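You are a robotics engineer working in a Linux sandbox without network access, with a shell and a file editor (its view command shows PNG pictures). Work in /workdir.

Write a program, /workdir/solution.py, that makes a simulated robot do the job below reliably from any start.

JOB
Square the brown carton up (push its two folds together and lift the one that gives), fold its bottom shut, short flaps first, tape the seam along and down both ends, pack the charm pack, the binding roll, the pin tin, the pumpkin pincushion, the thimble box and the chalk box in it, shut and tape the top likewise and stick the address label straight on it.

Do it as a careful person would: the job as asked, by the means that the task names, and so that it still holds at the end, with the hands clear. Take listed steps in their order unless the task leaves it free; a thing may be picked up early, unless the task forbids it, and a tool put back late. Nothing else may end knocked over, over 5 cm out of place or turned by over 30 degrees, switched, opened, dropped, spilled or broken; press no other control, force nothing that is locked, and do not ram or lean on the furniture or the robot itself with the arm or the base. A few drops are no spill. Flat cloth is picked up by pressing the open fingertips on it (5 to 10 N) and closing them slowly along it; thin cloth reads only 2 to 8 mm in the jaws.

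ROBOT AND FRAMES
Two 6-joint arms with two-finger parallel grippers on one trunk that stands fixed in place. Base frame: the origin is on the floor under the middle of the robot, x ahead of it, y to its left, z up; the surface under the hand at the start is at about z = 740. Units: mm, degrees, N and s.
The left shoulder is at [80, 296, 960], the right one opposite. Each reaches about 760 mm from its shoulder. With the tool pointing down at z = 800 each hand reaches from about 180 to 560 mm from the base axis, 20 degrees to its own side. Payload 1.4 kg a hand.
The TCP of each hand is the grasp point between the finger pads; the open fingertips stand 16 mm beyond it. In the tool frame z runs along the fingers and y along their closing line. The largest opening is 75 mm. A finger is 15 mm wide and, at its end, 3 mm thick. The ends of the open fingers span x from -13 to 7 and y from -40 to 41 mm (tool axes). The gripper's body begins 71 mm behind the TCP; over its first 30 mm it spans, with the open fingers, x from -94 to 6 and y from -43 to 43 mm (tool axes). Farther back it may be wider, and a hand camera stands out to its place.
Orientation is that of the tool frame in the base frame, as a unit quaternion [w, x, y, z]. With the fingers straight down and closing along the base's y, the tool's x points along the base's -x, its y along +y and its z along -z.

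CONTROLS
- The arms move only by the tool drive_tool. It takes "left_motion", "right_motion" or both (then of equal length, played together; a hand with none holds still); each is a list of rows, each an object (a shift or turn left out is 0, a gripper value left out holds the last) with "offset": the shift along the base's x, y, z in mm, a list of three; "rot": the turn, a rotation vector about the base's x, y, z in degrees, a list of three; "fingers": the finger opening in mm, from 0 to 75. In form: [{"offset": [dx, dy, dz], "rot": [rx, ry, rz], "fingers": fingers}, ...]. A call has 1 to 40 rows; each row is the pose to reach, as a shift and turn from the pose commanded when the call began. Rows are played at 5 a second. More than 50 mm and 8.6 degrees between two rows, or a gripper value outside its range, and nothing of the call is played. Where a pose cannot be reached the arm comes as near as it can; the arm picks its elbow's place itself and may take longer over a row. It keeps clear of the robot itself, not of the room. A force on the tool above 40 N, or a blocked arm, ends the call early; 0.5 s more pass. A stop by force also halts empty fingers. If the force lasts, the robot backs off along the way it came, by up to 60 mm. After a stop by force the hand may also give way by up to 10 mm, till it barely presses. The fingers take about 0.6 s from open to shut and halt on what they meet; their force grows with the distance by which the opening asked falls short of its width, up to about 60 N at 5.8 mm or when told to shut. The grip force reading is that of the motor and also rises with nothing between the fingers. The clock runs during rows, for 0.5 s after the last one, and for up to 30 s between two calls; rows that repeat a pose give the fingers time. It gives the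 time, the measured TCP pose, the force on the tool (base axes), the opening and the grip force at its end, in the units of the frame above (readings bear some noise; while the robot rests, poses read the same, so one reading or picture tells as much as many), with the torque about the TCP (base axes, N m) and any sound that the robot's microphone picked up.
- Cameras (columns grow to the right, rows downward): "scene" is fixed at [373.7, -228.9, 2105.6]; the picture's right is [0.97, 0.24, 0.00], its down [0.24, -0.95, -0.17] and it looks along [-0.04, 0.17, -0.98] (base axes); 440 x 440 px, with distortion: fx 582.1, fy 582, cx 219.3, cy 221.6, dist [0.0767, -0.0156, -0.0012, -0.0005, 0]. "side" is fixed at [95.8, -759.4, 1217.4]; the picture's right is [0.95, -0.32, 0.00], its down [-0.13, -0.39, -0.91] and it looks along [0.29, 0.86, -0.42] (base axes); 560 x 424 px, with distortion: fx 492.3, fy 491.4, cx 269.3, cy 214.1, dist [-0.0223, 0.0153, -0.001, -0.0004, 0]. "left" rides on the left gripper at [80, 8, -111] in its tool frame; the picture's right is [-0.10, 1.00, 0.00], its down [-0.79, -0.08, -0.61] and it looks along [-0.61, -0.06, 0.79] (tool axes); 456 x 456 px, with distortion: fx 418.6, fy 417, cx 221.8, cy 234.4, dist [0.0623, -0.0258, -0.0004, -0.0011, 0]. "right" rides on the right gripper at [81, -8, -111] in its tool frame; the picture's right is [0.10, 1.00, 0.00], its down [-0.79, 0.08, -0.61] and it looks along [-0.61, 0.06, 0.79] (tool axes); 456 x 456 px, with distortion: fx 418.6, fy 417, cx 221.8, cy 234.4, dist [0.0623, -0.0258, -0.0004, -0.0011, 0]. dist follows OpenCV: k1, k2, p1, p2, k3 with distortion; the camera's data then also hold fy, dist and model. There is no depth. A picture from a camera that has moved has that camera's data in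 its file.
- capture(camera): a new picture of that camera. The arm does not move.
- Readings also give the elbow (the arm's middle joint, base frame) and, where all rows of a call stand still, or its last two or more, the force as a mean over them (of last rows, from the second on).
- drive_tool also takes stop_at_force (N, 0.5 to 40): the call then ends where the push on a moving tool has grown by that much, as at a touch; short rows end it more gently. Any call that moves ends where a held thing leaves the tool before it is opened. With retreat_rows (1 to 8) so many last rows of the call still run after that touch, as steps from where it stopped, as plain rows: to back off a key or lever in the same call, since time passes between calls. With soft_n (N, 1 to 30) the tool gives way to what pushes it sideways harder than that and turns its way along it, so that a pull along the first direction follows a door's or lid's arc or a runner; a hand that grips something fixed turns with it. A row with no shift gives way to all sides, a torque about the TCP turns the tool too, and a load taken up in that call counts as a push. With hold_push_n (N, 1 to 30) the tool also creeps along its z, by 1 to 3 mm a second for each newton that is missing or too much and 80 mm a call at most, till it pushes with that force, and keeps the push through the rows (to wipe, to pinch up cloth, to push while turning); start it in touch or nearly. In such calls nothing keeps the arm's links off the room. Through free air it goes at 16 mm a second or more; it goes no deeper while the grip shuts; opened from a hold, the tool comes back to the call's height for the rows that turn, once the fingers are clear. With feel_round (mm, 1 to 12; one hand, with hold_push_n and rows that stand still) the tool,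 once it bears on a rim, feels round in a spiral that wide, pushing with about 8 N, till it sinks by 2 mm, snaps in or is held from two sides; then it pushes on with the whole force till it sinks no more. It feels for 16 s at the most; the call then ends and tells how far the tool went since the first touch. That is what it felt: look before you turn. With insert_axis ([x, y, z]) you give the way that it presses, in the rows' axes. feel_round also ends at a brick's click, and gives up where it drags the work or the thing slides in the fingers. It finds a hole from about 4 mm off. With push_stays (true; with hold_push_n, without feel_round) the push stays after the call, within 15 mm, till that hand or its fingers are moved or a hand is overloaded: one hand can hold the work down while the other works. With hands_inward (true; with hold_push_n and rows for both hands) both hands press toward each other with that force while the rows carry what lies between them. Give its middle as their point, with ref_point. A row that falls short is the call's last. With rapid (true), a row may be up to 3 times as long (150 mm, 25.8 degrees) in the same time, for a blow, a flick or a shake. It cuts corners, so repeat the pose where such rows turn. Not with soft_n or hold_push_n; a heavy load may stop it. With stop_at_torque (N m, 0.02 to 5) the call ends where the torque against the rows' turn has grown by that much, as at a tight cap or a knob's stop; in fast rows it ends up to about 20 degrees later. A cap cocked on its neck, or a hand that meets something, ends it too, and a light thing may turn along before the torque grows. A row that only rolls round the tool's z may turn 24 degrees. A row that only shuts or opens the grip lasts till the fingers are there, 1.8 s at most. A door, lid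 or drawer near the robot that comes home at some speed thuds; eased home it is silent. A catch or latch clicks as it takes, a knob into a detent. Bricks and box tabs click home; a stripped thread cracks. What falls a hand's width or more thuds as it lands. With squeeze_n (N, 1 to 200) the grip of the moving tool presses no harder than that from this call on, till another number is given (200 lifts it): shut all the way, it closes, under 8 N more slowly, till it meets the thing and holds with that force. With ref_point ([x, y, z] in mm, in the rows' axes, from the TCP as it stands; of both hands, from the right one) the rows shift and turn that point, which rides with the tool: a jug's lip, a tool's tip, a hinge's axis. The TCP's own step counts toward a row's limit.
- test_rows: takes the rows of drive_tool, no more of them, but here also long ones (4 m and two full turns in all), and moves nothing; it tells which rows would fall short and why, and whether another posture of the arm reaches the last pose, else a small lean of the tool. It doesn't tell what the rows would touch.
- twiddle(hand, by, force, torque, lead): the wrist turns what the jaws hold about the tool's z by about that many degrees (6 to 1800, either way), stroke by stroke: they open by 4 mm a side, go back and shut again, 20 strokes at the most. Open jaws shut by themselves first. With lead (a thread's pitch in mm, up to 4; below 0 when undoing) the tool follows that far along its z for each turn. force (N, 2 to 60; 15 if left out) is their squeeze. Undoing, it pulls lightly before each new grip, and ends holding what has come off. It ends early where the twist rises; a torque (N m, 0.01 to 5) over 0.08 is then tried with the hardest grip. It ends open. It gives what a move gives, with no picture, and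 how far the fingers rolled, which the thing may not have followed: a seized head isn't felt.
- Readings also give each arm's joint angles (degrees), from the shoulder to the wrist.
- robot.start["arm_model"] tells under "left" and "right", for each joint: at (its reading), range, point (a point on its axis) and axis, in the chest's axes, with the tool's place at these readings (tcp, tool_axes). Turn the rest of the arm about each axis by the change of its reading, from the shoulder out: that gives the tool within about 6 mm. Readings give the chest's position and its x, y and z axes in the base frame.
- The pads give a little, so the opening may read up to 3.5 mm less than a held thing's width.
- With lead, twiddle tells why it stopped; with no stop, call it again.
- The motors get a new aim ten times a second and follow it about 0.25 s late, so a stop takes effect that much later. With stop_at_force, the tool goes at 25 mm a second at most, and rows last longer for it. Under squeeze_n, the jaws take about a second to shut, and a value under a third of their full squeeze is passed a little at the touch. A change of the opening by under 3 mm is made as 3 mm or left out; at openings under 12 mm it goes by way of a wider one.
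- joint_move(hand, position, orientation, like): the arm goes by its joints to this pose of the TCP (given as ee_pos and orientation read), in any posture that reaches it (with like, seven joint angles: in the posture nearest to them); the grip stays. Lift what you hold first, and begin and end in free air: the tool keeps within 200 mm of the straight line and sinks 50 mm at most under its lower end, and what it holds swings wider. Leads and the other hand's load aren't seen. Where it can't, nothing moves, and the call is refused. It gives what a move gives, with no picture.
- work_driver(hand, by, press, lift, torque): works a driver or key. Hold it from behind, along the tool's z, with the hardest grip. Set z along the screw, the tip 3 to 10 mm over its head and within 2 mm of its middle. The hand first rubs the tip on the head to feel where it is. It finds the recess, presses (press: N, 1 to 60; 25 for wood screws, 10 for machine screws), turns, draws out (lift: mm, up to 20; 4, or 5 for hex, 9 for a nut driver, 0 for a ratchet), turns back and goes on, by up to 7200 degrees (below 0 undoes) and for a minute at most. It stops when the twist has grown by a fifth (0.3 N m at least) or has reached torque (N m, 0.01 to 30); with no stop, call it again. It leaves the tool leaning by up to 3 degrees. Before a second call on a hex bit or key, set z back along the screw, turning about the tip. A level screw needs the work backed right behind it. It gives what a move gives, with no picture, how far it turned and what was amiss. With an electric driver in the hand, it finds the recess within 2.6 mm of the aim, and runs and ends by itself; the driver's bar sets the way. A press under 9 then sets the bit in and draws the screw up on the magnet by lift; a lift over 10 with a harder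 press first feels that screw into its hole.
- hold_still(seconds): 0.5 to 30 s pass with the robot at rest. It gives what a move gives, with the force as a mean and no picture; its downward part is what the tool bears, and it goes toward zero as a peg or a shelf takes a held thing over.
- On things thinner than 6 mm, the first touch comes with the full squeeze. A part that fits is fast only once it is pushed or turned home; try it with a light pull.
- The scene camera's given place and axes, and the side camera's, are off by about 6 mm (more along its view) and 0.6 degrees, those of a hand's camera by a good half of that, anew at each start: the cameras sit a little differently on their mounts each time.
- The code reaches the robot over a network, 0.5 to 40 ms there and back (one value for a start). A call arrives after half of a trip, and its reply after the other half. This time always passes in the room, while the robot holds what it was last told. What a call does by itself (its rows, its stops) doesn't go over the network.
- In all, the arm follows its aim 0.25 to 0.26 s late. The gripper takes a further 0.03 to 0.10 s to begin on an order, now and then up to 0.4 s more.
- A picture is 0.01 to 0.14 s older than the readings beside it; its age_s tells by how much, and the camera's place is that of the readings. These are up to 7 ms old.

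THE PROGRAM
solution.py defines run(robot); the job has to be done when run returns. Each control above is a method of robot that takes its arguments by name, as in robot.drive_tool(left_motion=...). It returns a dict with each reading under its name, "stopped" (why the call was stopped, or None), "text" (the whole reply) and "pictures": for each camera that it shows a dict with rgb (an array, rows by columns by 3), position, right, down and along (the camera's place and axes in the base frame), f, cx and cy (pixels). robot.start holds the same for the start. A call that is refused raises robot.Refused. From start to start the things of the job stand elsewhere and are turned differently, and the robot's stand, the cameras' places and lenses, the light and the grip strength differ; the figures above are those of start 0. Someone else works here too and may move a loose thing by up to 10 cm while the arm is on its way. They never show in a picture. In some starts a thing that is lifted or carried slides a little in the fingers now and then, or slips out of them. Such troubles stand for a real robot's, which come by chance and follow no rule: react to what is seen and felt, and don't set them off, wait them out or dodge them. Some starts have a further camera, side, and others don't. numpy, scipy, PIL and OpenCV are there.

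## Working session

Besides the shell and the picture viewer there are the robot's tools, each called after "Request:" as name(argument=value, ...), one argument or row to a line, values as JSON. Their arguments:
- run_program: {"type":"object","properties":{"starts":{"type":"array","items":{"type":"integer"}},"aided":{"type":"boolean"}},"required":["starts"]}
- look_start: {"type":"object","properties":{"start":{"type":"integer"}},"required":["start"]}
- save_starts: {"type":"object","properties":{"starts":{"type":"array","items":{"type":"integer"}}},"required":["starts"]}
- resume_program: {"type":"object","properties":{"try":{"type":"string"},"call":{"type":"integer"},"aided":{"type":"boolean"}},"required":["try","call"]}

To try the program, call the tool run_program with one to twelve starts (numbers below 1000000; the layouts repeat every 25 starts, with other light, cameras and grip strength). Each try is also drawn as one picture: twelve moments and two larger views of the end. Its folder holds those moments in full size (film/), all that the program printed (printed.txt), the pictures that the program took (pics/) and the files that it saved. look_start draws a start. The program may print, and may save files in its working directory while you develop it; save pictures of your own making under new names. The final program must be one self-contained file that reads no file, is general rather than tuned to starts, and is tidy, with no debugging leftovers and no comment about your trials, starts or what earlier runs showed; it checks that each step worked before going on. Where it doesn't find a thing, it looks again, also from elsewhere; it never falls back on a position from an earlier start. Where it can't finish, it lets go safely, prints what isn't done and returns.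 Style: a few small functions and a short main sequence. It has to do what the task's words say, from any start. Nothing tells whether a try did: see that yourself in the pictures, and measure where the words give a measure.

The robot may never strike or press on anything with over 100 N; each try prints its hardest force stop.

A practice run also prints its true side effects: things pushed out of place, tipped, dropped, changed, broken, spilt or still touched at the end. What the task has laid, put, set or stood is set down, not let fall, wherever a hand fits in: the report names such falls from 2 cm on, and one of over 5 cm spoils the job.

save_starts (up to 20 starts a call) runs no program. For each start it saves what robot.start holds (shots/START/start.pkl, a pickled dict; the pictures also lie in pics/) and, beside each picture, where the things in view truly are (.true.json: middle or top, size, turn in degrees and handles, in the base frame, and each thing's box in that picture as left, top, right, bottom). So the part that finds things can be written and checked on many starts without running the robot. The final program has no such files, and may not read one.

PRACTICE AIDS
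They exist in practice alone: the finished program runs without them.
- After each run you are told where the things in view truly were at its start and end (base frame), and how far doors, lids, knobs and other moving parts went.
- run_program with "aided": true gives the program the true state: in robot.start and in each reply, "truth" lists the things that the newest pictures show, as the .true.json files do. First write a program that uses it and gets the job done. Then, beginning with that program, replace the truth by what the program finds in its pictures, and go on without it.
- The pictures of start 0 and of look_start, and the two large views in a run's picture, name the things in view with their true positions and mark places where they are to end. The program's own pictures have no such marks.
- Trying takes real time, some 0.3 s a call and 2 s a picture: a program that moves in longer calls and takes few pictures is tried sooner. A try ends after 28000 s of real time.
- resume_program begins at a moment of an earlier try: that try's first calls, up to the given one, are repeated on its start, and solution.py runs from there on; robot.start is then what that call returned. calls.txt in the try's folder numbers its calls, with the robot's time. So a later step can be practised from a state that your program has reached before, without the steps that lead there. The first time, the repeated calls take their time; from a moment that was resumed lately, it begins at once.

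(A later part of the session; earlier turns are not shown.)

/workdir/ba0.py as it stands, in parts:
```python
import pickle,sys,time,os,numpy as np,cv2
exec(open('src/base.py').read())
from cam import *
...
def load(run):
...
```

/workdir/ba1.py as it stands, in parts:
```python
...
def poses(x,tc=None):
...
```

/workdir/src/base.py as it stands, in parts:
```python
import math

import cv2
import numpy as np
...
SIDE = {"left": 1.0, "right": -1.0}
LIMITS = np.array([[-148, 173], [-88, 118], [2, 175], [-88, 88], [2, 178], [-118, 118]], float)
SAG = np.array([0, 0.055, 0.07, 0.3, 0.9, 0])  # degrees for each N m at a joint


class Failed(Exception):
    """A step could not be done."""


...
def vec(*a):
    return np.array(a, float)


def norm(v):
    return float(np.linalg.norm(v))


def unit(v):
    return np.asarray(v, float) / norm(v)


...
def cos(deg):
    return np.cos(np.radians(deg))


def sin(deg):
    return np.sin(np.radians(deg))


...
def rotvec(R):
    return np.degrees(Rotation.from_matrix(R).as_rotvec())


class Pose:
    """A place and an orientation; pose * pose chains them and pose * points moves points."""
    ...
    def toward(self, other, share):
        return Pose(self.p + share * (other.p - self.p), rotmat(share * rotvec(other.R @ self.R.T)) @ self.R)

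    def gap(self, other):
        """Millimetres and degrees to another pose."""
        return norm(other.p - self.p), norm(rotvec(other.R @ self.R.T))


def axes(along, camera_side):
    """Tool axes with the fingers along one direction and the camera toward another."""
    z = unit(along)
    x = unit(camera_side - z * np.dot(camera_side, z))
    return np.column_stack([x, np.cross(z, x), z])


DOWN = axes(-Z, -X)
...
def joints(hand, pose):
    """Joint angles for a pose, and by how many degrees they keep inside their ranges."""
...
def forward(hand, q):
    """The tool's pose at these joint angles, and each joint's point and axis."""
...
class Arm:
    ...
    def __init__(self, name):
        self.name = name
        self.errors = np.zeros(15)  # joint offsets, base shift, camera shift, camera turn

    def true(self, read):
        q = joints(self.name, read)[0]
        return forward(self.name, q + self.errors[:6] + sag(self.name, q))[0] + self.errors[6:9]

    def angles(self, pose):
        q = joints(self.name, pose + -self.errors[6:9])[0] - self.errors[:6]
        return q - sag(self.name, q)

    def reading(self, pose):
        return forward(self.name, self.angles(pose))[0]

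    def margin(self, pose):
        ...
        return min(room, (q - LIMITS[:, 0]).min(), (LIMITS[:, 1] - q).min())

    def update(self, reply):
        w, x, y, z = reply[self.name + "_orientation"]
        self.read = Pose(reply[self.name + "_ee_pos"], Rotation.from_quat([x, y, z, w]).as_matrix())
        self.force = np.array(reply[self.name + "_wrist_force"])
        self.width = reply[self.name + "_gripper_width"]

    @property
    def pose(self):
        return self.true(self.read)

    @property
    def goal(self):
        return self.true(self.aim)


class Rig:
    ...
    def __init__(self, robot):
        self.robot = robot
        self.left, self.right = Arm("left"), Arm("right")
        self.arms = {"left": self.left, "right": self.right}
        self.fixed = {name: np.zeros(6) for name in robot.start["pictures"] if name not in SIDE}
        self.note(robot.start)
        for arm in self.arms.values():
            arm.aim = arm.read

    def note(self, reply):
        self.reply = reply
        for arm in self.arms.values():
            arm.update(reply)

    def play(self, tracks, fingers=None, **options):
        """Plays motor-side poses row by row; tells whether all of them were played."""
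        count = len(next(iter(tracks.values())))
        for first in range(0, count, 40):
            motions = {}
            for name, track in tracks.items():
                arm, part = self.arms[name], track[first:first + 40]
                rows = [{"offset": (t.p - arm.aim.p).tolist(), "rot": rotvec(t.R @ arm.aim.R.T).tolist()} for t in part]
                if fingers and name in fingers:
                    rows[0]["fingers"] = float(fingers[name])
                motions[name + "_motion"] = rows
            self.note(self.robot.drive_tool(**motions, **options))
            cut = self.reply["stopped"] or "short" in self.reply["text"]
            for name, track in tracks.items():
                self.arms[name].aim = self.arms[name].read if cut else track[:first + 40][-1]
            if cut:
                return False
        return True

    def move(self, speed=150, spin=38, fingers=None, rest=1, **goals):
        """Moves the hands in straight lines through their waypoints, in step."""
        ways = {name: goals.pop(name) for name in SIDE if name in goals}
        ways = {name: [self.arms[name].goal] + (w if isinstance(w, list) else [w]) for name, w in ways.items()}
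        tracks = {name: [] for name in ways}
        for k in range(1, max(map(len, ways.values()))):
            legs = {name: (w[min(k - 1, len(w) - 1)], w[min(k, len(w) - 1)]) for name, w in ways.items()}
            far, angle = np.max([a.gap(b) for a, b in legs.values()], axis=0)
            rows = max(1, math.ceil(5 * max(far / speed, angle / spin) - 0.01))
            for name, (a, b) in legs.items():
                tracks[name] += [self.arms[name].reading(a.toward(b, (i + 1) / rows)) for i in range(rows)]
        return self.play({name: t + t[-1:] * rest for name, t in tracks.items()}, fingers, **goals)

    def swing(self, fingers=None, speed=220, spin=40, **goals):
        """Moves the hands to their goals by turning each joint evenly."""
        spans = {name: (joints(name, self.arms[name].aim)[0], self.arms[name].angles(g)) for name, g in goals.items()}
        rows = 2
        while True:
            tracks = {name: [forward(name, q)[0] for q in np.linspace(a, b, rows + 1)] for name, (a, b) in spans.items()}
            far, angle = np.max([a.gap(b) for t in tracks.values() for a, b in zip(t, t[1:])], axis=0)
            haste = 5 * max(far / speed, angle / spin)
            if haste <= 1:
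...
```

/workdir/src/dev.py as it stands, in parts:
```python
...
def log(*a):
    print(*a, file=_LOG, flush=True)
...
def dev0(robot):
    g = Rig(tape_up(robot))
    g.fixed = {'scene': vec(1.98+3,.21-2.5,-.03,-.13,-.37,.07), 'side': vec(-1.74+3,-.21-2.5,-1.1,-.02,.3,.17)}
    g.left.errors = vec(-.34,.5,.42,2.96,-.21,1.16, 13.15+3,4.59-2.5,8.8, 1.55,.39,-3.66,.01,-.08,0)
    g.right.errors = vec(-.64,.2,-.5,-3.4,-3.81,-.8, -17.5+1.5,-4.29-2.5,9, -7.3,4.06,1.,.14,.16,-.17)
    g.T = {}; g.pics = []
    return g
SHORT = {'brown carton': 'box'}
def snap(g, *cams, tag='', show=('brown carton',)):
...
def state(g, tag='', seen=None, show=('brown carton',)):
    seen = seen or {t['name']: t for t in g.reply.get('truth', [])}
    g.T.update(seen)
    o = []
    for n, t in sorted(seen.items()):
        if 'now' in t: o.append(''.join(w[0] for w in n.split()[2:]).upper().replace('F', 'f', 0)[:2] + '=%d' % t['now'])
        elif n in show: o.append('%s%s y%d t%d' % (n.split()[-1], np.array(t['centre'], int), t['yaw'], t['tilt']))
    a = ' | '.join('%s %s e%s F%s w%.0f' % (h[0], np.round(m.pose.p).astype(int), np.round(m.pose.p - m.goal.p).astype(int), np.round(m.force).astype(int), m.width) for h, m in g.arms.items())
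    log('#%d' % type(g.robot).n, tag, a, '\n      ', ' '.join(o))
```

View /workdir/v/a.png

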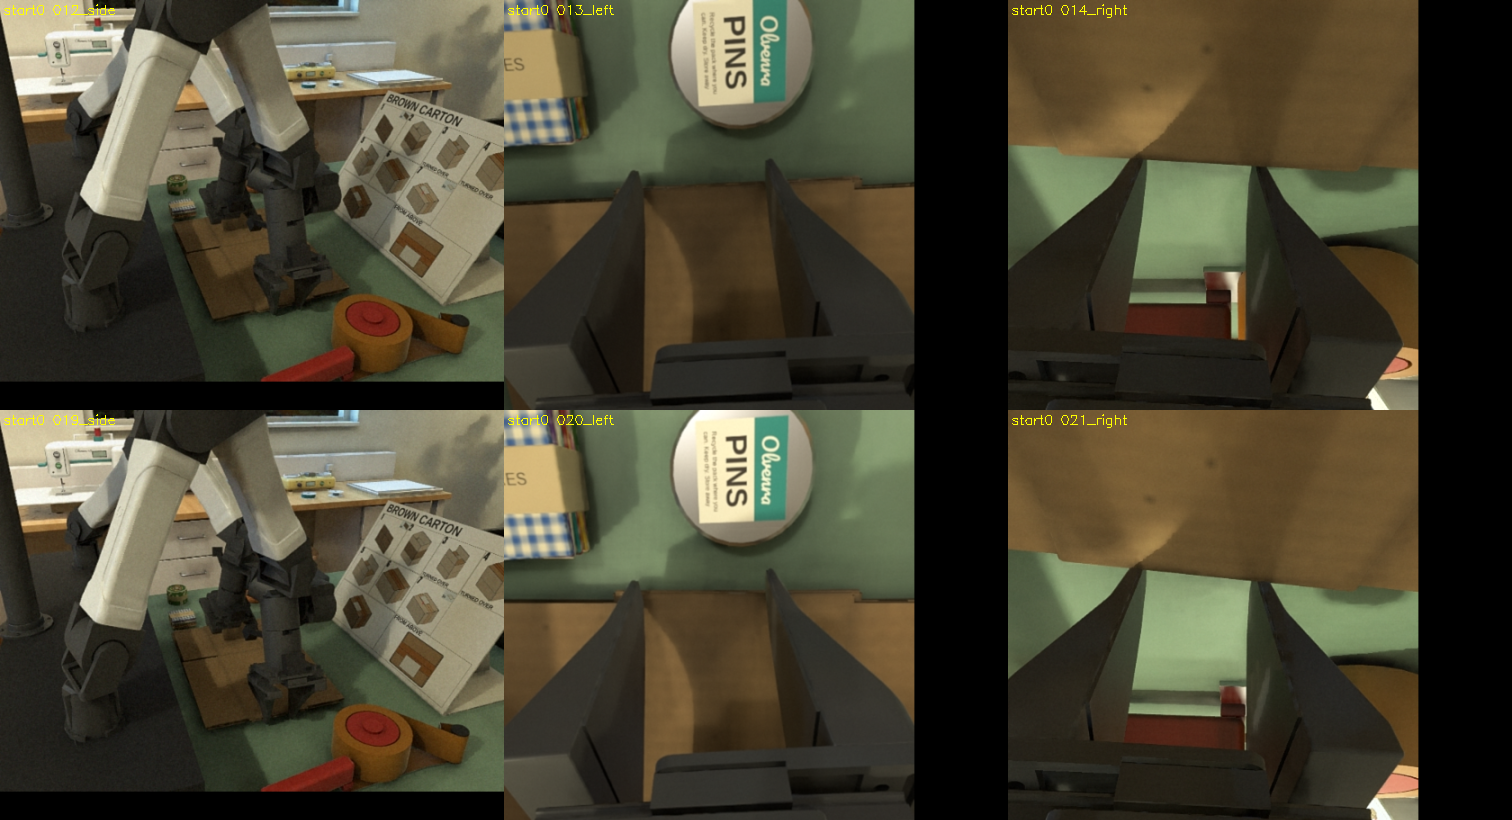

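```bash
cd /workdir && python3 - <<'E'
s=open('src/base.py').read()
s=s.replace('''

class Failed''','''STIFFNESS = np.radians([80, 80, 80, 10, 10, 10])  # N m for each degree that a motor trails its aim


class Failed''',1).replace("at a joint\nSTIFF","at a joint\nSTIFF")
s=s.replace('''        self.errors = np.zeros(15)  # joint offsets, base shift, camera shift, camera turn
''','''        self.errors = np.zeros(15)  # joint offsets, base shift, camera shift, camera turn
        self.push = np.zeros(3)  # the force that the tool is to exert
        self.point = vec(0, 0, 16)  # where on the tool it does so
        self.load = (0.0, np.zeros(3))  # the weight carried, and where on the tool
''')
s=s.replace('''    def reading(self, pose):
        return forward(self.name, self.angles(pose))[0]
''','''    def command(self, pose, push):
        """The motor angles to aim at for the soft arm to stand at a pose while it pushes."""
        q = self.angles(pose)
        tool, P, A = forward(self.name, q)
        moments = np.cross(tool * self.point - P, push) + np.cross(tool * self.load[1] - P, -Z * self.load[0])
        torques = (moments * A).sum(1) / 1000
        return q + torques / STIFFNESS + torques * SAG
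''')
s=s.replace('''
    @property
    def goal(self):
        return self.true(self.aim)
''','')
s=s.replace("arm.aim = arm.read\n","arm.aim, arm.goal = arm.read, arm.pose\n",1)
a=s.index("    def play(")
s=s[:a]+'''    def play(self, tracks, fingers=None, **options):
        """Plays rows of (pose, push) for each hand; tells whether all of them were played."""
        count = len(next(iter(tracks.values())))
        for first in range(0, count, 40):
            motions, aims = {}, {}
            for name, track in tracks.items():
                arm = self.arms[name]
                aims[name] = [forward(name, arm.command(*row))[0] for row in track[first:first + 40]]
                rows = [{"offset": (a.p - arm.aim.p).tolist(), "rot": rotvec(a.R @ arm.aim.R.T).tolist()} for a in aims[name]]
                if fingers and name in fingers:
                    rows[0]["fingers"] = float(fingers[name])
                motions[name + "_motion"] = rows
            self.note(self.robot.drive_tool(**motions, **options))
            short = re.search(r"as far as the arm can: rows? (\\d+)", self.reply["text"])
            last = int(short.group(1)) - 1 if short else len(rows) - 1
            for name, track in tracks.items():
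                arm = self.arms[name]
                arm.aim, (arm.goal, arm.push) = aims[name][last], track[first + last]
                if self.reply["stopped"]:
                    arm.aim, arm.goal, arm.push = arm.read, arm.pose, np.zeros(3)
            if short or self.reply["stopped"]:
                return False
        return True

    def move(self, speed=150, spin=36, fingers=None, push=None, rest=1, **goals):
        """Moves the hands in straight lines through their waypoints, in step; a new push builds up on the first leg."""
        ways = {name: goals.pop(name) for name in SIDE if name in goals}
        ways = {name: [self.arms[name].goal] + (w if isinstance(w, list) else [w]) for name, w in ways.items()}
        pushes = {name: (self.arms[name].push, (push or {}).get(name, np.zeros(3))) for name in ways}
        tracks = {name: [] for name in ways}
        for k in range(1, max(map(len, ways.values()))):
            legs = {name: (w[min(k - 1, len(w) - 1)], w[min(k, len(w) - 1)]) for name, w in ways.items()}
            far, angle = np.max([a.gap(b) for a, b in legs.values()], axis=0)
            change = max(norm(b - a) for a, b in pushes.values()) if k == 1 else 0
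            rows = max(1, math.ceil(5 * max(far / speed, angle / spin) + change / 4 - 0.01))
            for name, (a, b) in legs.items():
                old, new = pushes[name]
                tracks[name] += [(a.toward(b, s), new if k > 1 else old + s * (new - old)) for s in np.arange(1, rows + 1) / rows]
        return self.play({name: t + t[-1:] * rest for name, t in tracks.items()}, fingers, **goals)

    def swing(self, fingers=None, speed=220, spin=38, **goals):
        """Moves the hands to their goals by turning each joint evenly."""
        spans = {name: (self.arms[name].angles(self.arms[name].goal), self.arms[name].angles(g)) for name, g in goals.items()}
        rows = 2
        while True:
            tracks = {name: [forward(name, q)[0] for q in np.linspace(a, b, rows + 1)] for name, (a, b) in spans.items()}
            far, angle = np.max([a.gap(b) for t in tracks.values() for a, b in zip(t, t[1:])], axis=0)
            haste = 5 * max(far / speed, angle / spin)
            if haste <= 1:
                break
            rows = math.ceil(rows * haste)
        return self.play({name: [(self.arms[name].true(p), np.zeros(3)) for p in t[1:] + t[-1:]] for name, t in tracks.items()}, fingers)

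    def grip(self, rows=2, squeeze=None, **widths):
        options = {} if squeeze is None else {"squeeze_n": squeeze}
        return self.play({name: [(self.arms[name].goal, self.arms[name].push)] * rows for name in widths}, widths, **options)
'''
s=s.replace("import math\n","import math\nimport re\n").replace("-Z * self.load[0]","Z * self.load[0]")
open('src/base.py','w').write(s)
s=open('src/dev.py').read()
s=s.replace("    g.T = {}; g.pics = []\n","    g.T = {}; g.pics = []; g.rec = []\n    for a in g.arms.values(): a.goal = a.pose\n")
s=s.replace("    g.T.update(seen)\n","    g.T.update(seen)\n    g.rec.append(dict(n=type(g.robot).n, tag=tag, reply={k: v for k, v in g.reply.items() if k != 'pictures'}, seen=seen, **{h: dict(aim=joints(h, m.aim)[0], read=joints(h, m.read)[0], pose=(m.pose.p, m.pose.R), goal=(m.goal.p, m.goal.R), push=m.push) for h, m in g.arms.items()}))\n    pickle.dump(g.rec, open('rec.pkl', 'wb'))\n")
open('src/dev.py','w').write(s)
E
cat > exp/sq.py <<'E'

def run(robot):
    g = dev0(robot)
    RL = axes(vec(0,-.8,-1), -X); RR = axes(vec(0,.6,-1), -X)
    def atl(*p): return Pose(vec(*p) - RL @ vec(0,0,16), RL)
    def at(*p): return Pose(vec(*p) - RR @ vec(0,0,16), RR)
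    x = 325
    g.swing(left=atl(x, 90, 880), right=at(x, -280, 880), fingers=dict(left=0, right=0))
    g.move(left=atl(x, 90, 750), right=at(x, -280, 750), speed=80); state(g)
    g.move(left=atl(x, 90, 742), right=at(x, -280, 742), push=dict(left=-5*Z, right=-5*Z))
    snap(g, 'side', 'left', 'right', tag='down')
    zl = (g.left.pose * vec(0,0,16))[2]; zr = (g.right.pose * vec(0,0,16))[2]; log(zl, zr)
    g.move(left=atl(x, 78, zl), right=at(x, -268, zr + 8), push=dict(left=-2*Z)); state(g)
    for f in (4, 8, 14, 20, 26):
        g.move(left=atl(x, 78, zl), right=at(x, -268, zr + 6), push=dict(left=vec(0,-f,-2), right=f*Y)); state(g, 'push%d' % f)
    snap(g, 'side', 'left', 'right', tag='down')
    for z in (15, 30, 50):
        g.move(right=at(x, -268, zr + z), push=dict(right=f*Y), speed=30); state(g, 'z%d' % z)
    snap(g, 'side', 'left', 'right', tag='down')
E
./mk exp/sq.py
```

```text
(no output)
```

Request:
run_program(
  starts=[0],
  aided=true,
)

```text
start 0: the program ran to its end; ended at 17 s after 21 calls; force stops 0; side effects: none; picture: runs/007_start0/film.png
truly, at the start (base frame, mm): brown carton middle [348.0, -25.0, 742.0], turned -90.0 degrees; charm pack middle [253.0, 155.0, 752.0], turned -90.0 degrees; brown carton inside top [303.0, -25.0, 813.0], turned -90.0 degrees; binding roll middle [266.0, 282.0, 759.0], turned 173.0 degrees; pin tin middle [343.0, 155.0, 750.0], turned -90.0 degrees; pumpkin pincushion middle [458.0, 222.0, 756.0], turned -61.0 degrees; thimble box middle [541.0, 300.0, 756.0], turned -100.0 degrees; chalk box middle [433.0, 312.0, 750.0], turned -172.0 degrees; address label middle [531.0, 205.0, 815.0], turned -90.0 degrees; brown carton left bottom flap middle [266.0, 5.0, 748.0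], turned to 0.0 degrees (shut 90.0, open 0.0); brown carton front bottom flap middle [262.0, -25.0, 742.0], turned to 0.0 degrees (shut 90.0, open 0.0); brown carton left wall middle [348.0, 5.0, 748.0], turned to 2.0 degrees (shut 90.0, open 0.0); brown carton back bottom flap middle [262.0, -165.0, 751.0], turned to 0.0 degrees (shut 90.0, open 0.0); brown carton left top flap middle [430.0, 5.0, 748.0], turned to 0.0 degrees (shut 90.0, open 0.0); brown carton back wall middle [348.0, -165.0, 751.0], turned to 178.0 degrees (shut 90.0, open 0.0); brown carton front top flap middle [434.0, -25.0, 742.0], turned to 0.0 degrees (shut 90.0, open 0.0)
truly, at the end (base frame, mm): charm pack middle [253.0, 155.0, 752.0], turned -90.0 degrees; brown carton inside top [302.0, -36.0, 813.0], turned -89.0 degrees; binding roll middle [266.0, 282.0, 759.0], turned 173.0 degrees; pin tin middle [343.0, 155.0, 750.0], turned -90.0 degrees; pumpkin pincushion middle [458.0, 222.0, 756.0], turned -61.0 degrees; thimble box middle [541.0, 300.0, 756.0], turned -100.0 degrees; chalk box middle [433.0, 312.0, 750.0], turned -172.0 degrees; address label middle [531.0, 205.0, 815.0], turned -90.0 degrees; brown carton left wall middle [346.0, -5.0, 748.0], turned to 2.0 degrees (shut 90.0, open 0.0); brown carton left bottom flap middle [263.0, -7.0, 748.0], turned to 0.0 degrees (shut 90.0, open 0.0); brown carton front bottom flap middle [260.0, -37.0, 742.0], turned to 0.0 degrees (shut 90.0, open 0.0); brown carton left top flap middle [428.0, -4.0, 748.0], turned to 0.0 degrees (shut 90.0, open 0.0); brown carton back wall middle [349.0, -175.0, 751.0], turned to 178.0 degrees (shut 90.0, open 0.0); brown carton front top flap middle [433.0, -34.0, 742.0], turned to 0.0 degrees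 (shut 90.0, open 0.0); brown carton back bottom flap middle [263.0, -177.0, 751.0], turned to 0.0 degrees (shut 90.0, open 0.0); brown carton right wall middle [350.0, -206.0, 744.0], turned to 2.0 degrees (shut 90.0, open 0.0)
truly, parts that move: brown carton left bottom flap turns from 90 (shut) to 0 (open) degrees: 0 at the start, 0 to 0 on the way, 0 at the end; brown carton front bottom flap turns from 90 (shut) to 0 (open) degrees: 0 at the start, 0 to 0 on the way, 0 at the end; brown carton left wall turns from 90 (shut) to 0 (open) degrees: 2 at the start, 2 to 2 on the way, 2 at the end; brown carton back bottom flap turns from 90 (shut) to 0 (open) degrees: 0 at the start, 0 to 0 on the way, 0 at the end; brown carton left top flap turns from 90 (shut) to 0 (open) degrees: 0 at the start, 0 to 0 on the way, 0 at the end; brown carton back wall turns from 90 (shut) to 0 (open) degrees: 178 at the start, 178 to 178 on the way, 178 at the end; brown carton front top flap turns from 90 (shut) to 0 (open) degrees: 0 at the start, 0 to 0 on the way, 0 at the end; brown carton right wall turns from 90 (shut) to 0 (open) degrees: 2 at the start, 2 to 2 on the way, 2 at the end
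```

```bash
cd /workdir && ./show 3 .8; cat > /tmp/k.py <<'E'
import pickle,glob,os
exec(open('src/base.py').read())
R=pickle.load(open(sorted(glob.glob('runs/*/rec.pkl'),key=os.path.getmtime)[-1],'rb'))
for h in SIDE:
    D=[];T=[]
    for r in R:
        t,P,A=forward(h,r[h]['read']); F=np.array(r['reply'][h+'_wrist_force']); M=np.array(r['reply'][h+'_wrist_torque'])
        T.append(((np.cross(t.p-P,F)/1000+M)*A).sum(1)); D.append(np.radians(r[h]['read']-r[h]['aim']))
    D=np.array(D);T=np.array(T); k=(D*T).sum(0)/(D*D).sum(0); print(h,k.round(1),(T-k*D).std(0).round(2),T.std(0).round(2))
E
python3 /tmp/k.py
```

```text
runs/007_start0/
#2  l [327 100 764] e[2 0 2] F[1 0 1] w0 | r [ 326 -283  777] e[ 1  5 13] F[-2  1  8] w0 
       carton[348 -25 742] y-90 t0 BB=0 BW=178 LB=0 LW=2 RB=0 RW=2
#6 down l [323 104 756] e[-2  4  2] F[0 1 8] w0 | r [ 325 -283  777] e[ 0  5 21] F[-6  0 20] w0 
       carton[348 -25 742] y-90 t0 BB=0 BW=178 LB=0 LW=2 RB=0 RW=2
743.4509394184507 763.0985931736539
#7  l [325  95 757] e[0 7 1] F[-1  4  5] w0 | r [ 326 -276  785] e[1 1 0] F[0 1 1] w0 
       carton[348 -25 742] y-90 t0 BB=0 BW=178 LB=0 LW=2 RB=0 RW=2
#8 push4 l [326  81 761] e[ 1 -7  5] F[-2  1  2] w0 | r [ 323 -262  791] e[-2 14  8] F[-1 -1  0] w0 
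       carton[348 -31 742] y-90 t0 BB=0 BW=178 LB=0 LW=2 RB=0 RW=2
#9 push8 l [328  68 768] e[  3 -20  12] F[1 0 0] w0 | r [ 320 -248  797] e[-5 28 14] F[ 1  0 -1] w0 
       carton[347 -35 742] y-89 t0 BB=0 BW=178 LB=0 LT=0 LW=2 RB=0 RW=2
#10 push14 l [331  51 782] e[  6 -37  26] F[-3  2  1] w0 | r [ 316 -226  811] e[-9 50 28] F[-1  0  0] w0 
       carton[347 -35 742] y-89 t0 BB=0 BW=178 LB=0 LT=0 LW=2 RB=0 RW=2
#11 push20 l [330  34 796] e[  5 -54  40] F[1 0 0] w0 | r [ 311 -207  825] e[-14  69  42] F[0 0 1] w0 
       carton[347 -35 742] y-89 t0 BB=0 BW=178 FB=0 LB=0 LW=2 RB=0 RW=2
#12 push26 l [327  19 814] e[  2 -69  58] F[-1  1 -1] w0 | r [ 309 -190  841] e[-16  86  59] F[0 0 0] w0 
       carton[347 -35 742] y-89 t0 BB=0 BW=178 FB=0 LB=0 LW=2 RB=0 RW=2
#15 down l [327  19 814] e[  2 -69  58] F[-1  1 -1] w0 | r [ 309 -190  841] e[-16  86  59] F[0 0 0] w0 
       carton[347 -35 742] y-89 t0 BB=0 BW=178 FB=0 LB=0 LT=0 LW=2 RB=0 RW=2
#16 z15 l [327  19 814] e[  2 -69  58] F[ 0  0 -2] w0 | r [ 307 -188  848] e[-18  88  56] F[-1  0 -1] w0 
       BB=0 BW=178 FB=0 LB=0 LT=0 LW=2 RB=0 RW=2
#17 z30 l [327  19 814] e[  2 -69  58] F[0 1 0] w0 | r [ 307 -189  863] e[-18  88  56] F[-1  0  0] w0 
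       BB=0 BW=178 FB=0 LB=0 LT=0 LW=2 RB=0 RW=2
#18 z50 l [327  19 814] e[  2 -69  58] F[ 0  0 -2] w0 | r [ 309 -190  883] e[-16  87  56] F[-1  2  0] w0 
       BB=0 BW=178 FB=0 FT=0 LB=0 LT=0 LW=2 RW=2
#21 down l [327  19 814] e[  2 -69  58] F[ 0  0 -2] w0 | r [ 309 -190  883] e[-16  87  56] F[-1  2  0] w0 
       BB=0 BW=178 FB=0 FT=0 LB=0 LT=0 LW=2 RW=2
left [36.  54.7 27.8 14.5 15.9  7.4] [0.24 0.34 0.53 0.18 0.19 0.09] [0.28 0.78 0.54 0.22 0.3  0.1 ]
right [-21.6  69.   15.1  15.5  13.1   4.2] [0.23 0.35 0.23 0.12 0.1  0.04] [0.22 1.38 0.26 0.48 0.3  0.04]
```

View /workdir/v/a.png

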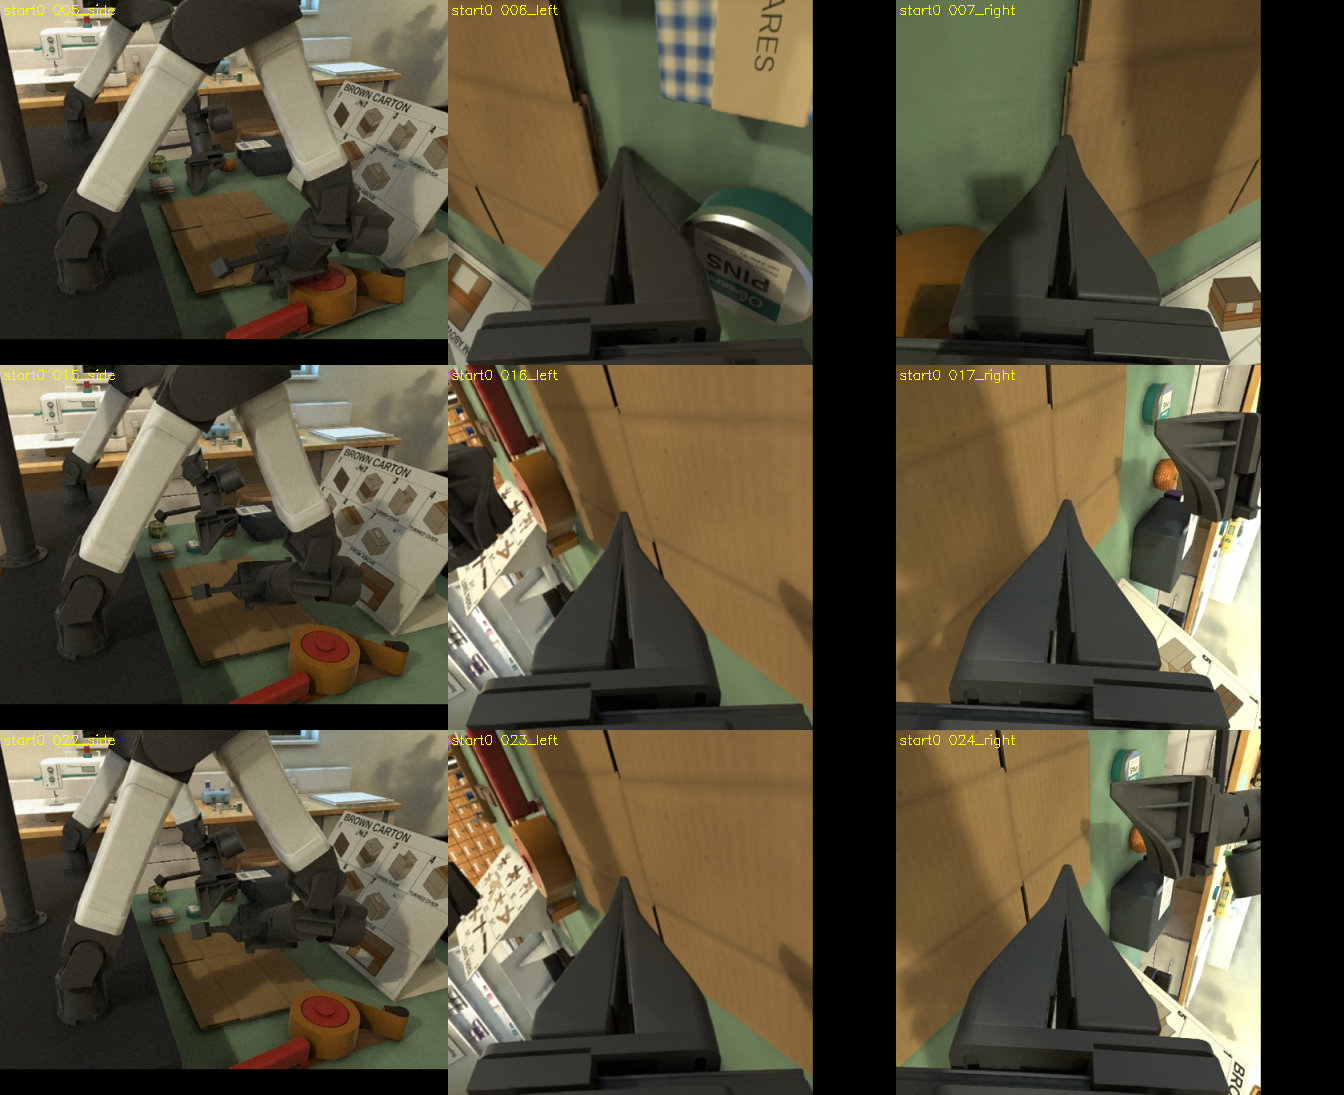

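```bash
cd /workdir && sed -i 's/\[80, 80, 80, 10, 10, 10\]/[80, 80, 80, 15, 15, 10]/' src/base.py && sed -i 's/RR = axes(vec(0,.6,-1), -X)/RR = axes(vec(0,.25,-1), Y)/; s/fingers=dict(left=0, right=0)/fingers=dict(left=0, right=25)/; s/(4, 8, 14, 20, 26)/(4, 8, 14, 20, 26)/; s/vec(0,-f,-2)/vec(0,-f,-2-f*.2)/; s/atl(x, 78, zl)/atl(x, 82, zl)/g' exp/sq.py && ./mk exp/sq.py
```

```text
(no output)
```

Request:
run_program(
  starts=[0],
  aided=true,
)

```text
start 0: the program ran to its end; ended at 18 s after 21 calls; force stops 0; side effects: order carton is still touched; order carton right is still touched; order carton back is still touched; picture: runs/008_start0/film.png
truly, at the start (base frame, mm): brown carton middle [348.0, -25.0, 742.0], turned -90.0 degrees; charm pack middle [253.0, 155.0, 752.0], turned -90.0 degrees; brown carton inside top [303.0, -25.0, 813.0], turned -90.0 degrees; binding roll middle [266.0, 282.0, 759.0], turned 173.0 degrees; pin tin middle [343.0, 155.0, 750.0], turned -90.0 degrees; pumpkin pincushion middle [458.0, 222.0, 756.0], turned -61.0 degrees; thimble box middle [541.0, 300.0, 756.0], turned -100.0 degrees; chalk box middle [433.0, 312.0, 750.0], turned -172.0 degrees; address label middle [531.0, 205.0, 815.0], turned -90.0 degrees; brown carton left bottom flap middle [266.0, 5.0, 748.0], turned to 0.0 degrees (shut 90.0, open 0.0); brown carton front bottom flap middle [262.0, -25.0, 742.0], turned to 0.0 degrees (shut 90.0, open 0.0); brown carton left wall middle [348.0, 5.0, 748.0], turned to 2.0 degrees (shut 90.0, open 0.0); brown carton back bottom flap middle [262.0, -165.0, 751.0], turned to 0.0 degrees (shut 90.0, open 0.0); brown carton left top flap middle [430.0, 5.0, 748.0], turned to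 0.0 degrees (shut 90.0, open 0.0); brown carton back wall middle [348.0, -165.0, 751.0], turned to 178.0 degrees (shut 90.0, open 0.0); brown carton front top flap middle [434.0, -25.0, 742.0], turned to 0.0 degrees (shut 90.0, open 0.0)
truly, at the end (base frame, mm): brown carton middle [350.0, -19.0, 742.0], turned -90.0 degrees; charm pack middle [253.0, 155.0, 752.0], turned -90.0 degrees; brown carton inside top [305.0, -20.0, 813.0], turned -90.0 degrees; binding roll middle [266.0, 282.0, 759.0], turned 173.0 degrees; pin tin middle [343.0, 155.0, 750.0], turned -90.0 degrees; pumpkin pincushion middle [458.0, 222.0, 756.0], turned -61.0 degrees; thimble box middle [541.0, 300.0, 756.0], turned -100.0 degrees; chalk box middle [433.0, 312.0, 750.0], turned -172.0 degrees; address label middle [531.0, 205.0, 815.0], turned -90.0 degrees; brown carton left wall middle [350.0, 18.0, 775.0], turned to 24.7 degrees (shut 90.0, open 0.0); brown carton left bottom flap middle [267.0, 18.0, 775.0], turned to 0.0 degrees (shut 90.0, open 0.0); brown carton right bottom flap middle [268.0, -184.0, 771.0], turned to -0.0 degrees (shut 90.0, open 0.0); brown carton back wall middle [350.0, -146.0, 804.0], turned to 155.3 degrees (shut 90.0, open 0.0); brown carton front bottom flap middle [264.0, -20.0, 742.0], turned to 0.0 degrees (shut 90.0, open 0.0); brown carton back bottom flap middle [264.0, -147.0, 804.0], turned to 0.0 degrees (shut 90.0, open 0.0); brown carton left top flap middle [432.0, 18.0, 775.0], turned to 0.0 degrees (shut 90.0, open 0.0)
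truly, parts that move: brown carton left bottom flap turns from 90 (shut) to 0 (open) degrees: 0 at the start, 0 to 0 on the way, 0 at the end; brown carton front bottom flap turns from 90 (shut) to 0 (open) degrees: 0 at the start, 0 to 0 on the way, 0 at the end; brown carton left wall turns from 90 (shut) to 0 (open) degrees: 2 at the start, 2 to 24.7 on the way, 24.7 at the end; brown carton back bottom flap turns from 90 (shut) to 0 (open) degrees: 0 at the start, 0 to 0 on the way, 0 at the end; brown carton left top flap turns from 90 (shut) to 0 (open) degrees: 0 at the start, 0 to 0 on the way, 0 at the end; brown carton back wall turns from 90 (shut) to 0 (open) degrees: 178 at the start, 155.3 to 178 on the way, 155.3 at the end; brown carton front top flap turns from 90 (shut) to 0 (open) degrees: 0 at the start, 0 to 0 on the way, 0 at the end; brown carton right wall turns from 90 (shut) to 0 (open) degrees: 2 at the start, 2 to 2.6 on the way, 2.6 at the end
```

```bash
cd /workdir && ./show 3 .8; python3 /tmp/k.py
```

```text
runs/008_start0/
#2  l [325 100 764] e[0 0 2] F[-1  0  0] w0 | r [ 326 -284  767] e[1 0 2] F[ 0 -1  1] w25 
       carton[348 -25 742] y-90 t0 BB=0 BW=178 LB=0 LW=2 RB=0 RW=2
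#6 down l [324 102 756] e[-1  2  2] F[0 3 8] w0 | r [ 326 -285  762] e[ 1 -2  5] F[-2  0 12] w25 
       carton[348 -25 742] y-90 t0 BB=0 BW=178 LB=0 LW=2 RB=0 RW=2
743.7647721298857 746.7343266244928
#7  l [323  93 757] e[-2  1  1] F[0 2 6] w0 | r [ 325 -272  770] e[ 0  0 -1] F[ 1  0 -1] w25 
       carton[349 -23 742] y-91 t0 BB=0 BW=178 LB=0 LW=2 RB=0 RW=2
#8 push4 l [323  92 757] e[-2  0  1] F[0 5 4] w0 | r [ 325 -268  771] e[0 4 3] F[ 1 -3  0] w25 
       carton[349 -19 742] y-91 t0 BW=178 FB=0 LB=0 LW=2 RB=0 RW=2
#9 push8 l [323  92 758] e[-2  0  1] F[-1  9  5] w0 | r [ 325 -267  770] e[0 5 1] F[ 2 -6 -1] w25 
       carton[349 -19 742] y-90 t0 BW=178 FB=0 LB=0 LW=2 RB=0 RW=2
#10 push14 l [324  91 758] e[-1 -1  2] F[ 0 12  4] w0 | r [ 325 -266  770] e[0 6 2] F[ -1 -12   0] w25 
       carton[349 -18 742] y-90 t0 BW=178 FB=0 LB=0 LW=2 RB=0 RW=2
#11 push20 l [324  89 758] e[-1 -3  2] F[-1 17  6] w0 | r [ 325 -265  770] e[0 7 2] F[  0 -16   0] w25 
       carton[349 -19 742] y-90 t0 BW=177 FB=0 LB=0 LW=2 RB=0 RW=2
#12 push26 l [323  88 758] e[-2 -4  2] F[-1 22  5] w0 | r [ 326 -264  771] e[1 8 2] F[ -1 -22   1] w25 
       carton[350 -19 742] y-90 t0 BW=177 FB=0 LB=0 LW=2 RB=0 RW=2
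#15 down l [323  88 758] e[-2 -4  2] F[-1 22  5] w0 | r [ 326 -264  771] e[1 8 2] F[ -1 -22   1] w25 
       carton[350 -19 742] y-90 t0 BB=0 BW=177 FB=0 LB=0 LW=2 RB=0
#16 z15 l [323  88 758] e[-2 -4  2] F[ 0 22  5] w0 | r [ 328 -264  779] e[3 8 2] F[  0 -21   1] w25 
       carton[350 -19 742] y-90 t0 BB=0 BW=174 FB=0 LB=0 LW=5 RB=0
#17 z30 l [323  88 759] e[-2 -4  2] F[ 0 21  6] w0 | r [ 326 -262  794] e[ 1 10  2] F[  0 -20   3] w25 
       carton[350 -19 742] y-90 t0 BB=0 BW=167 FB=0 LB=0 LW=12 RB=0
#18 z50 l [323  87 759] e[-2 -5  2] F[ 0 20  4] w0 | r [ 325 -254  822] e[ 0 18  9] F[  0 -18   6] w25 
       carton[350 -19 742] y-90 t0 BB=0 BW=155 FB=0 LB=0 LT=0 LW=24 RB=0
#21 down l [323  87 759] e[-2 -5  2] F[ 0 20  4] w0 | r [ 325 -254  822] e[ 0 18  9] F[  0 -18   6] w25 
       carton[350 -19 742] y-90 t0 BB=0 BW=155 FB=0 LB=0 LT=0 LW=24 RB=0
left [75.  67.5 90.1 10.9 10.3  9.8] [0.2  0.38 0.14 0.09 0.09 0.03] [2.24 0.72 1.24 0.59 0.93 0.27]
right [77.9 83.4 63.   9.5 10.1 -0.8] [0.18 0.43 0.31 0.18 0.17 0.04] [2.3  0.81 0.69 0.38 1.36 0.04]
```

```bash
cd /workdir && sed -i 's/\[80, 80, 80, 15, 15, 10\]/[80, 80, 80, 10, 10, 10]/' src/base.py
cat > exp/sq.py <<'E'

def run(robot):
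    g = dev0(robot)
    RL = axes(vec(0,-.8,-1), -X); RR = axes(vec(0,.25,-1), Y)
    def atl(*p): return Pose(vec(*p) - RL @ vec(0,0,16), RL)
    def at(*p): return Pose(vec(*p) - RR @ vec(0,0,16), RR)
    x = 335
    g.swing(left=atl(x, 90, 880), right=at(x, -280, 880), fingers=dict(left=0, right=30))
    zl, zr = 743.5, 746.5
    g.move(left=atl(x, 88, 746), right=at(x, -276, zr + 6), speed=80)
    g.move(left=atl(x, 78, zl), right=at(x, -268, zr + 6), push=dict(left=-2*Z)); state(g)
    f = 18
    g.move(left=atl(x, 80, zl), right=at(x, -266, zr + 6), push=dict(left=vec(0,-f,-2-f*.2), right=f*Y)); state(g, 'push%d' % f)
    g.move(right=at(x, -264, zr + 30), push=dict(right=f*Y), speed=30); state(g, 'lift')
    def arc(a, r=140, out=4): return at(x, -121 - r * cos(a) - out, zr + r * sin(a))
    f = 6
    g.move(left=atl(x, 80, zl), right=arc(20), push=dict(left=vec(0,-f,-4), right=f*Y), speed=40); state(g, 'a20')
    g.move(right=arc(30), push=dict(right=f*Y), speed=40); state(g, 'a30')
    g.move(left=atl(x, 80, zl), right=arc(45, 135), push=dict(left=vec(0,-2,-4), right=2*Y), speed=40); state(g, 'a45')
    for a in (60, 75, 90):
        g.move(right=arc(a, 132), speed=60); state(g, 'a%d' % a)
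    snap(g, 'side', 'right')
    g.move(right=g.right.goal + -100 * Y); state(g, 'release')
    snap(g, 'side')
E
./mk exp/sq.py
```

```text
(no output)
```

Request:
run_program(
  starts=[0],
  aided=true,
)

```text
start 0: the program ran to its end; ended at 21 s after 15 calls; force stops 0; side effects: none; picture: runs/009_start0/film.png
truly, at the start (base frame, mm): brown carton middle [348.0, -25.0, 742.0], turned -90.0 degrees; charm pack middle [253.0, 155.0, 752.0], turned -90.0 degrees; brown carton inside top [303.0, -25.0, 813.0], turned -90.0 degrees; binding roll middle [266.0, 282.0, 759.0], turned 173.0 degrees; pin tin middle [343.0, 155.0, 750.0], turned -90.0 degrees; pumpkin pincushion middle [458.0, 222.0, 756.0], turned -61.0 degrees; thimble box middle [541.0, 300.0, 756.0], turned -100.0 degrees; chalk box middle [433.0, 312.0, 750.0], turned -172.0 degrees; address label middle [531.0, 205.0, 815.0], turned -90.0 degrees; brown carton left bottom flap middle [266.0, 5.0, 748.0], turned to 0.0 degrees (shut 90.0, open 0.0); brown carton front bottom flap middle [262.0, -25.0, 742.0], turned to 0.0 degrees (shut 90.0, open 0.0); brown carton left wall middle [348.0, 5.0, 748.0], turned to 2.0 degrees (shut 90.0, open 0.0); brown carton back bottom flap middle [262.0, -165.0, 751.0], turned to 0.0 degrees (shut 90.0, open 0.0); brown carton left top flap middle [430.0, 5.0, 748.0], turned to 0.0 degrees (shut 90.0, open 0.0); brown carton back wall middle [348.0, -165.0, 751.0], turned to 178.0 degrees (shut 90.0, open 0.0); brown carton front top flap middle [434.0, -25.0, 742.0], turned to 0.0 degrees (shut 90.0, open 0.0)
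truly, at the end (base frame, mm): brown carton middle [347.0, -49.0, 742.0], turned -89.0 degrees; charm pack middle [253.0, 155.0, 752.0], turned -90.0 degrees; brown carton inside top [303.0, -50.0, 814.0], turned -89.0 degrees; binding roll middle [266.0, 282.0, 759.0], turned 173.0 degrees; pin tin middle [343.0, 155.0, 750.0], turned -90.0 degrees; pumpkin pincushion middle [458.0, 222.0, 756.0], turned -61.0 degrees; thimble box middle [541.0, 300.0, 756.0], turned -100.0 degrees; chalk box middle [433.0, 312.0, 750.0], turned -172.0 degrees; address label middle [531.0, 205.0, 815.0], turned -90.0 degrees; brown carton left wall middle [347.0, -19.0, 748.0], turned to 2.0 degrees (shut 90.0, open 0.0); brown carton left bottom flap middle [264.0, -20.0, 748.0], turned to 0.0 degrees (shut 90.0, open 0.0); brown carton left top flap middle [429.0, -17.0, 748.0], turned to 0.0 degrees (shut 90.0, open 0.0); brown carton back wall middle [350.0, -189.0, 751.0], turned to 178.0 degrees (shut 90.0, open 0.0); brown carton right wall middle [350.0, -219.0, 744.0], turned to 2.0 degrees (shut 90.0, open 0.0); brown carton front bottom flap middle [261.0, -50.0, 742.0], turned to -0.0 degrees (shut 90.0, open 0.0); brown carton right bottom flap middle [268.0, -220.0, 744.0], turned to 0.0 degrees (shut 90.0, open 0.0)
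truly, parts that move: brown carton left bottom flap turns from 90 (shut) to 0 (open) degrees: 0 at the start, 0 to 0 on the way, 0 at the end; brown carton front bottom flap turns from 90 (shut) to 0 (open) degrees: 0 at the start, 0 to 0 on the way, -0 at the end; brown carton left wall turns from 90 (shut) to 0 (open) degrees: 2 at the start, 2 to 2 on the way, 2 at the end; brown carton back bottom flap turns from 90 (shut) to 0 (open) degrees: 0 at the start, 0 to 0 on the way, 0 at the end; brown carton left top flap turns from 90 (shut) to 0 (open) degrees: 0 at the start, 0 to 0 on the way, 0 at the end; brown carton back wall turns from 90 (shut) to 0 (open) degrees: 178 at the start, 178 to 178 on the way, 178 at the end; brown carton front top flap turns from 90 (shut) to 0 (open) degrees: 0 at the start, 0 to 0 on the way, -0 at the end; brown carton right wall turns from 90 (shut) to 0 (open) degrees: 2 at the start, 2 to 2 on the way, 2 at the end
```

```bash
cd /workdir && ./show 3 .8
```

```text
runs/009_start0/
#3  l [335  96 757] e[0 8 1] F[0 4 5] w0 | r [ 340 -269  780] e[ 5  3 12] F[-3  0  9] w30 
       carton[348 -25 742] y-90 t0 BW=178 LB=0 LT=0 LW=2 RB=0 RW=2
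#4 push18 l [335  48 779] e[  0 -42  23] F[ 1  2 -2] w0 | r [ 319 -205  802] e[-16  65  34] F[0 2 1] w30 
       carton[347 -49 742] y-89 t0 BB=0 BW=178 LB=0 LT=0 LW=2 RB=0 RW=2
#5 lift l [335  48 779] e[  0 -42  23] F[ 0  1 -1] w0 | r [ 318 -202  825] e[-17  66  33] F[ 0  0 -2] w30 
       carton[347 -49 742] y-89 t0 BB=0 BW=178 LB=0 LT=0 LW=2 RB=0 RW=2
#6 a20 l [333  79 758] e[ -2 -11   2] F[ 0  0 -1] w0 | r [ 329 -236  819] e[-6 25  9] F[1 1 0] w30 
       carton[347 -49 742] y-89 t0 BB=0 BT=0 BW=178 LB=0 LW=2 RB=0 RW=2
#7 a30 l [332  79 758] e[ -3 -11   2] F[0 0 0] w0 | r [ 332 -227  841] e[-3 23  9] F[ 0 -1 -1] w30 
       carton[347 -49 742] y-89 t0 BB=0 BW=178 LB=0 LT=0 LW=2 RB=0 RW=2
#8 a45 l [333  83 757] e[-2 -7  1] F[ 0 -1  1] w0 | r [ 334 -216  860] e[-1  8  2] F[0 0 0] w30 
       carton[347 -49 742] y-89 t0 BB=0 BW=178 LB=0 LT=0 LW=2 RB=0 RW=2
#9 a60 l [333  83 757] e[-2 -7  1] F[ 0 -2  2] w0 | r [ 334 -195  876] e[-1  0  0] F[-4  0 -1] w30 
       carton[347 -49 742] y-89 t0 BB=0 BW=178 LB=0 LT=0 LW=2 RB=0 RW=2
#10 a75 l [333  83 757] e[-2 -7  1] F[-1 -2  2] w0 | r [ 335 -164  890] e[ 0 -1  1] F[ 0 -1 -1] w30 
       carton[347 -49 742] y-89 t0 BB=0 BW=178 FB=0 LB=0 LT=0 LW=2 RW=2
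#11 a90 l [333  83 757] e[-2 -7  1] F[ 1 -2  2] w0 | r [ 334 -129  895] e[-1  0  1] F[-1 -2 -1] w30 
       carton[347 -49 742] y-89 t0 BB=0 BW=178 FB=0 FT=0 LB=0 LT=0 LW=2
#13  l [333  83 757] e[-2 -7  1] F[ 1 -2  2] w0 | r [ 334 -129  895] e[-1  0  1] F[-1 -2 -1] w30 
       carton[347 -49 742] y-89 t0 BB=0 BW=178 FB=0 FT=0 LB=0 LT=0 LW=2
#14 release l [333  83 757] e[-2 -7  1] F[-1 -1  3] w0 | r [ 336 -229  894] e[1 0 0] F[-1  0  1] w30 
       carton[347 -49 742] y-89 t0 BW=178 FB=0 LB=0 LT=0 LW=2 RB=0 RW=2
#15  l [333  83 757] e[-2 -7  1] F[-1 -1  3] w0 | r [ 336 -229  894] e[1 0 0] F[-1  0  1] w30 
       carton[347 -49 742] y-89 t0 BW=178 FB=0 LB=0 LT=0 LW=2 RB=0 RW=2
```

View /workdir/v/a.png

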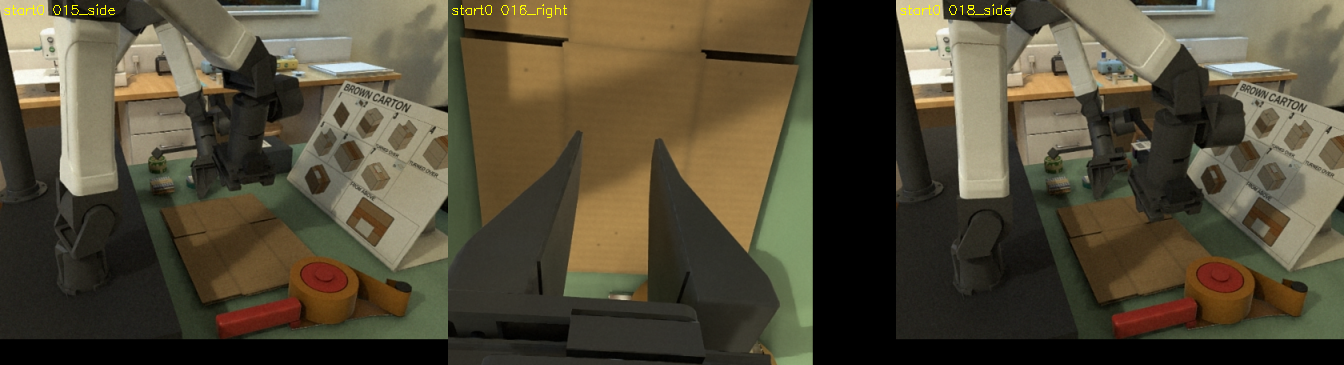

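```bash
cd /workdir && cat > exp/shape.py <<'E'

def run(robot):
    g = dev0(robot)
    p = vec(270, -330, 960)
    d = unit((p - vec(96, -759, 0)) * [1, 1, 0]); s = np.cross(Z, d)
    for cs, w in ((s, 75), (s, 0), (-d, 0), (-d, 75)):
        g.swing(right=Pose(p, axes(-Z, cs)), fingers=dict(right=w)); g.grip(right=w); snap(g, 'side')
    for p, R in ((vec(330, -380, 900), DOWN), (vec(270, -390, 860), DOWN), (vec(520, -380, 850), DOWN), (vec(480, -380, 870), axes(-Z, -Y)), (vec(300, -380, 870), axes(-Z, Y))):
        g.swing(right=Pose(p, R)); snap(g, 'right')
E
./mk exp/shape.py
```

```text
(no output)
```

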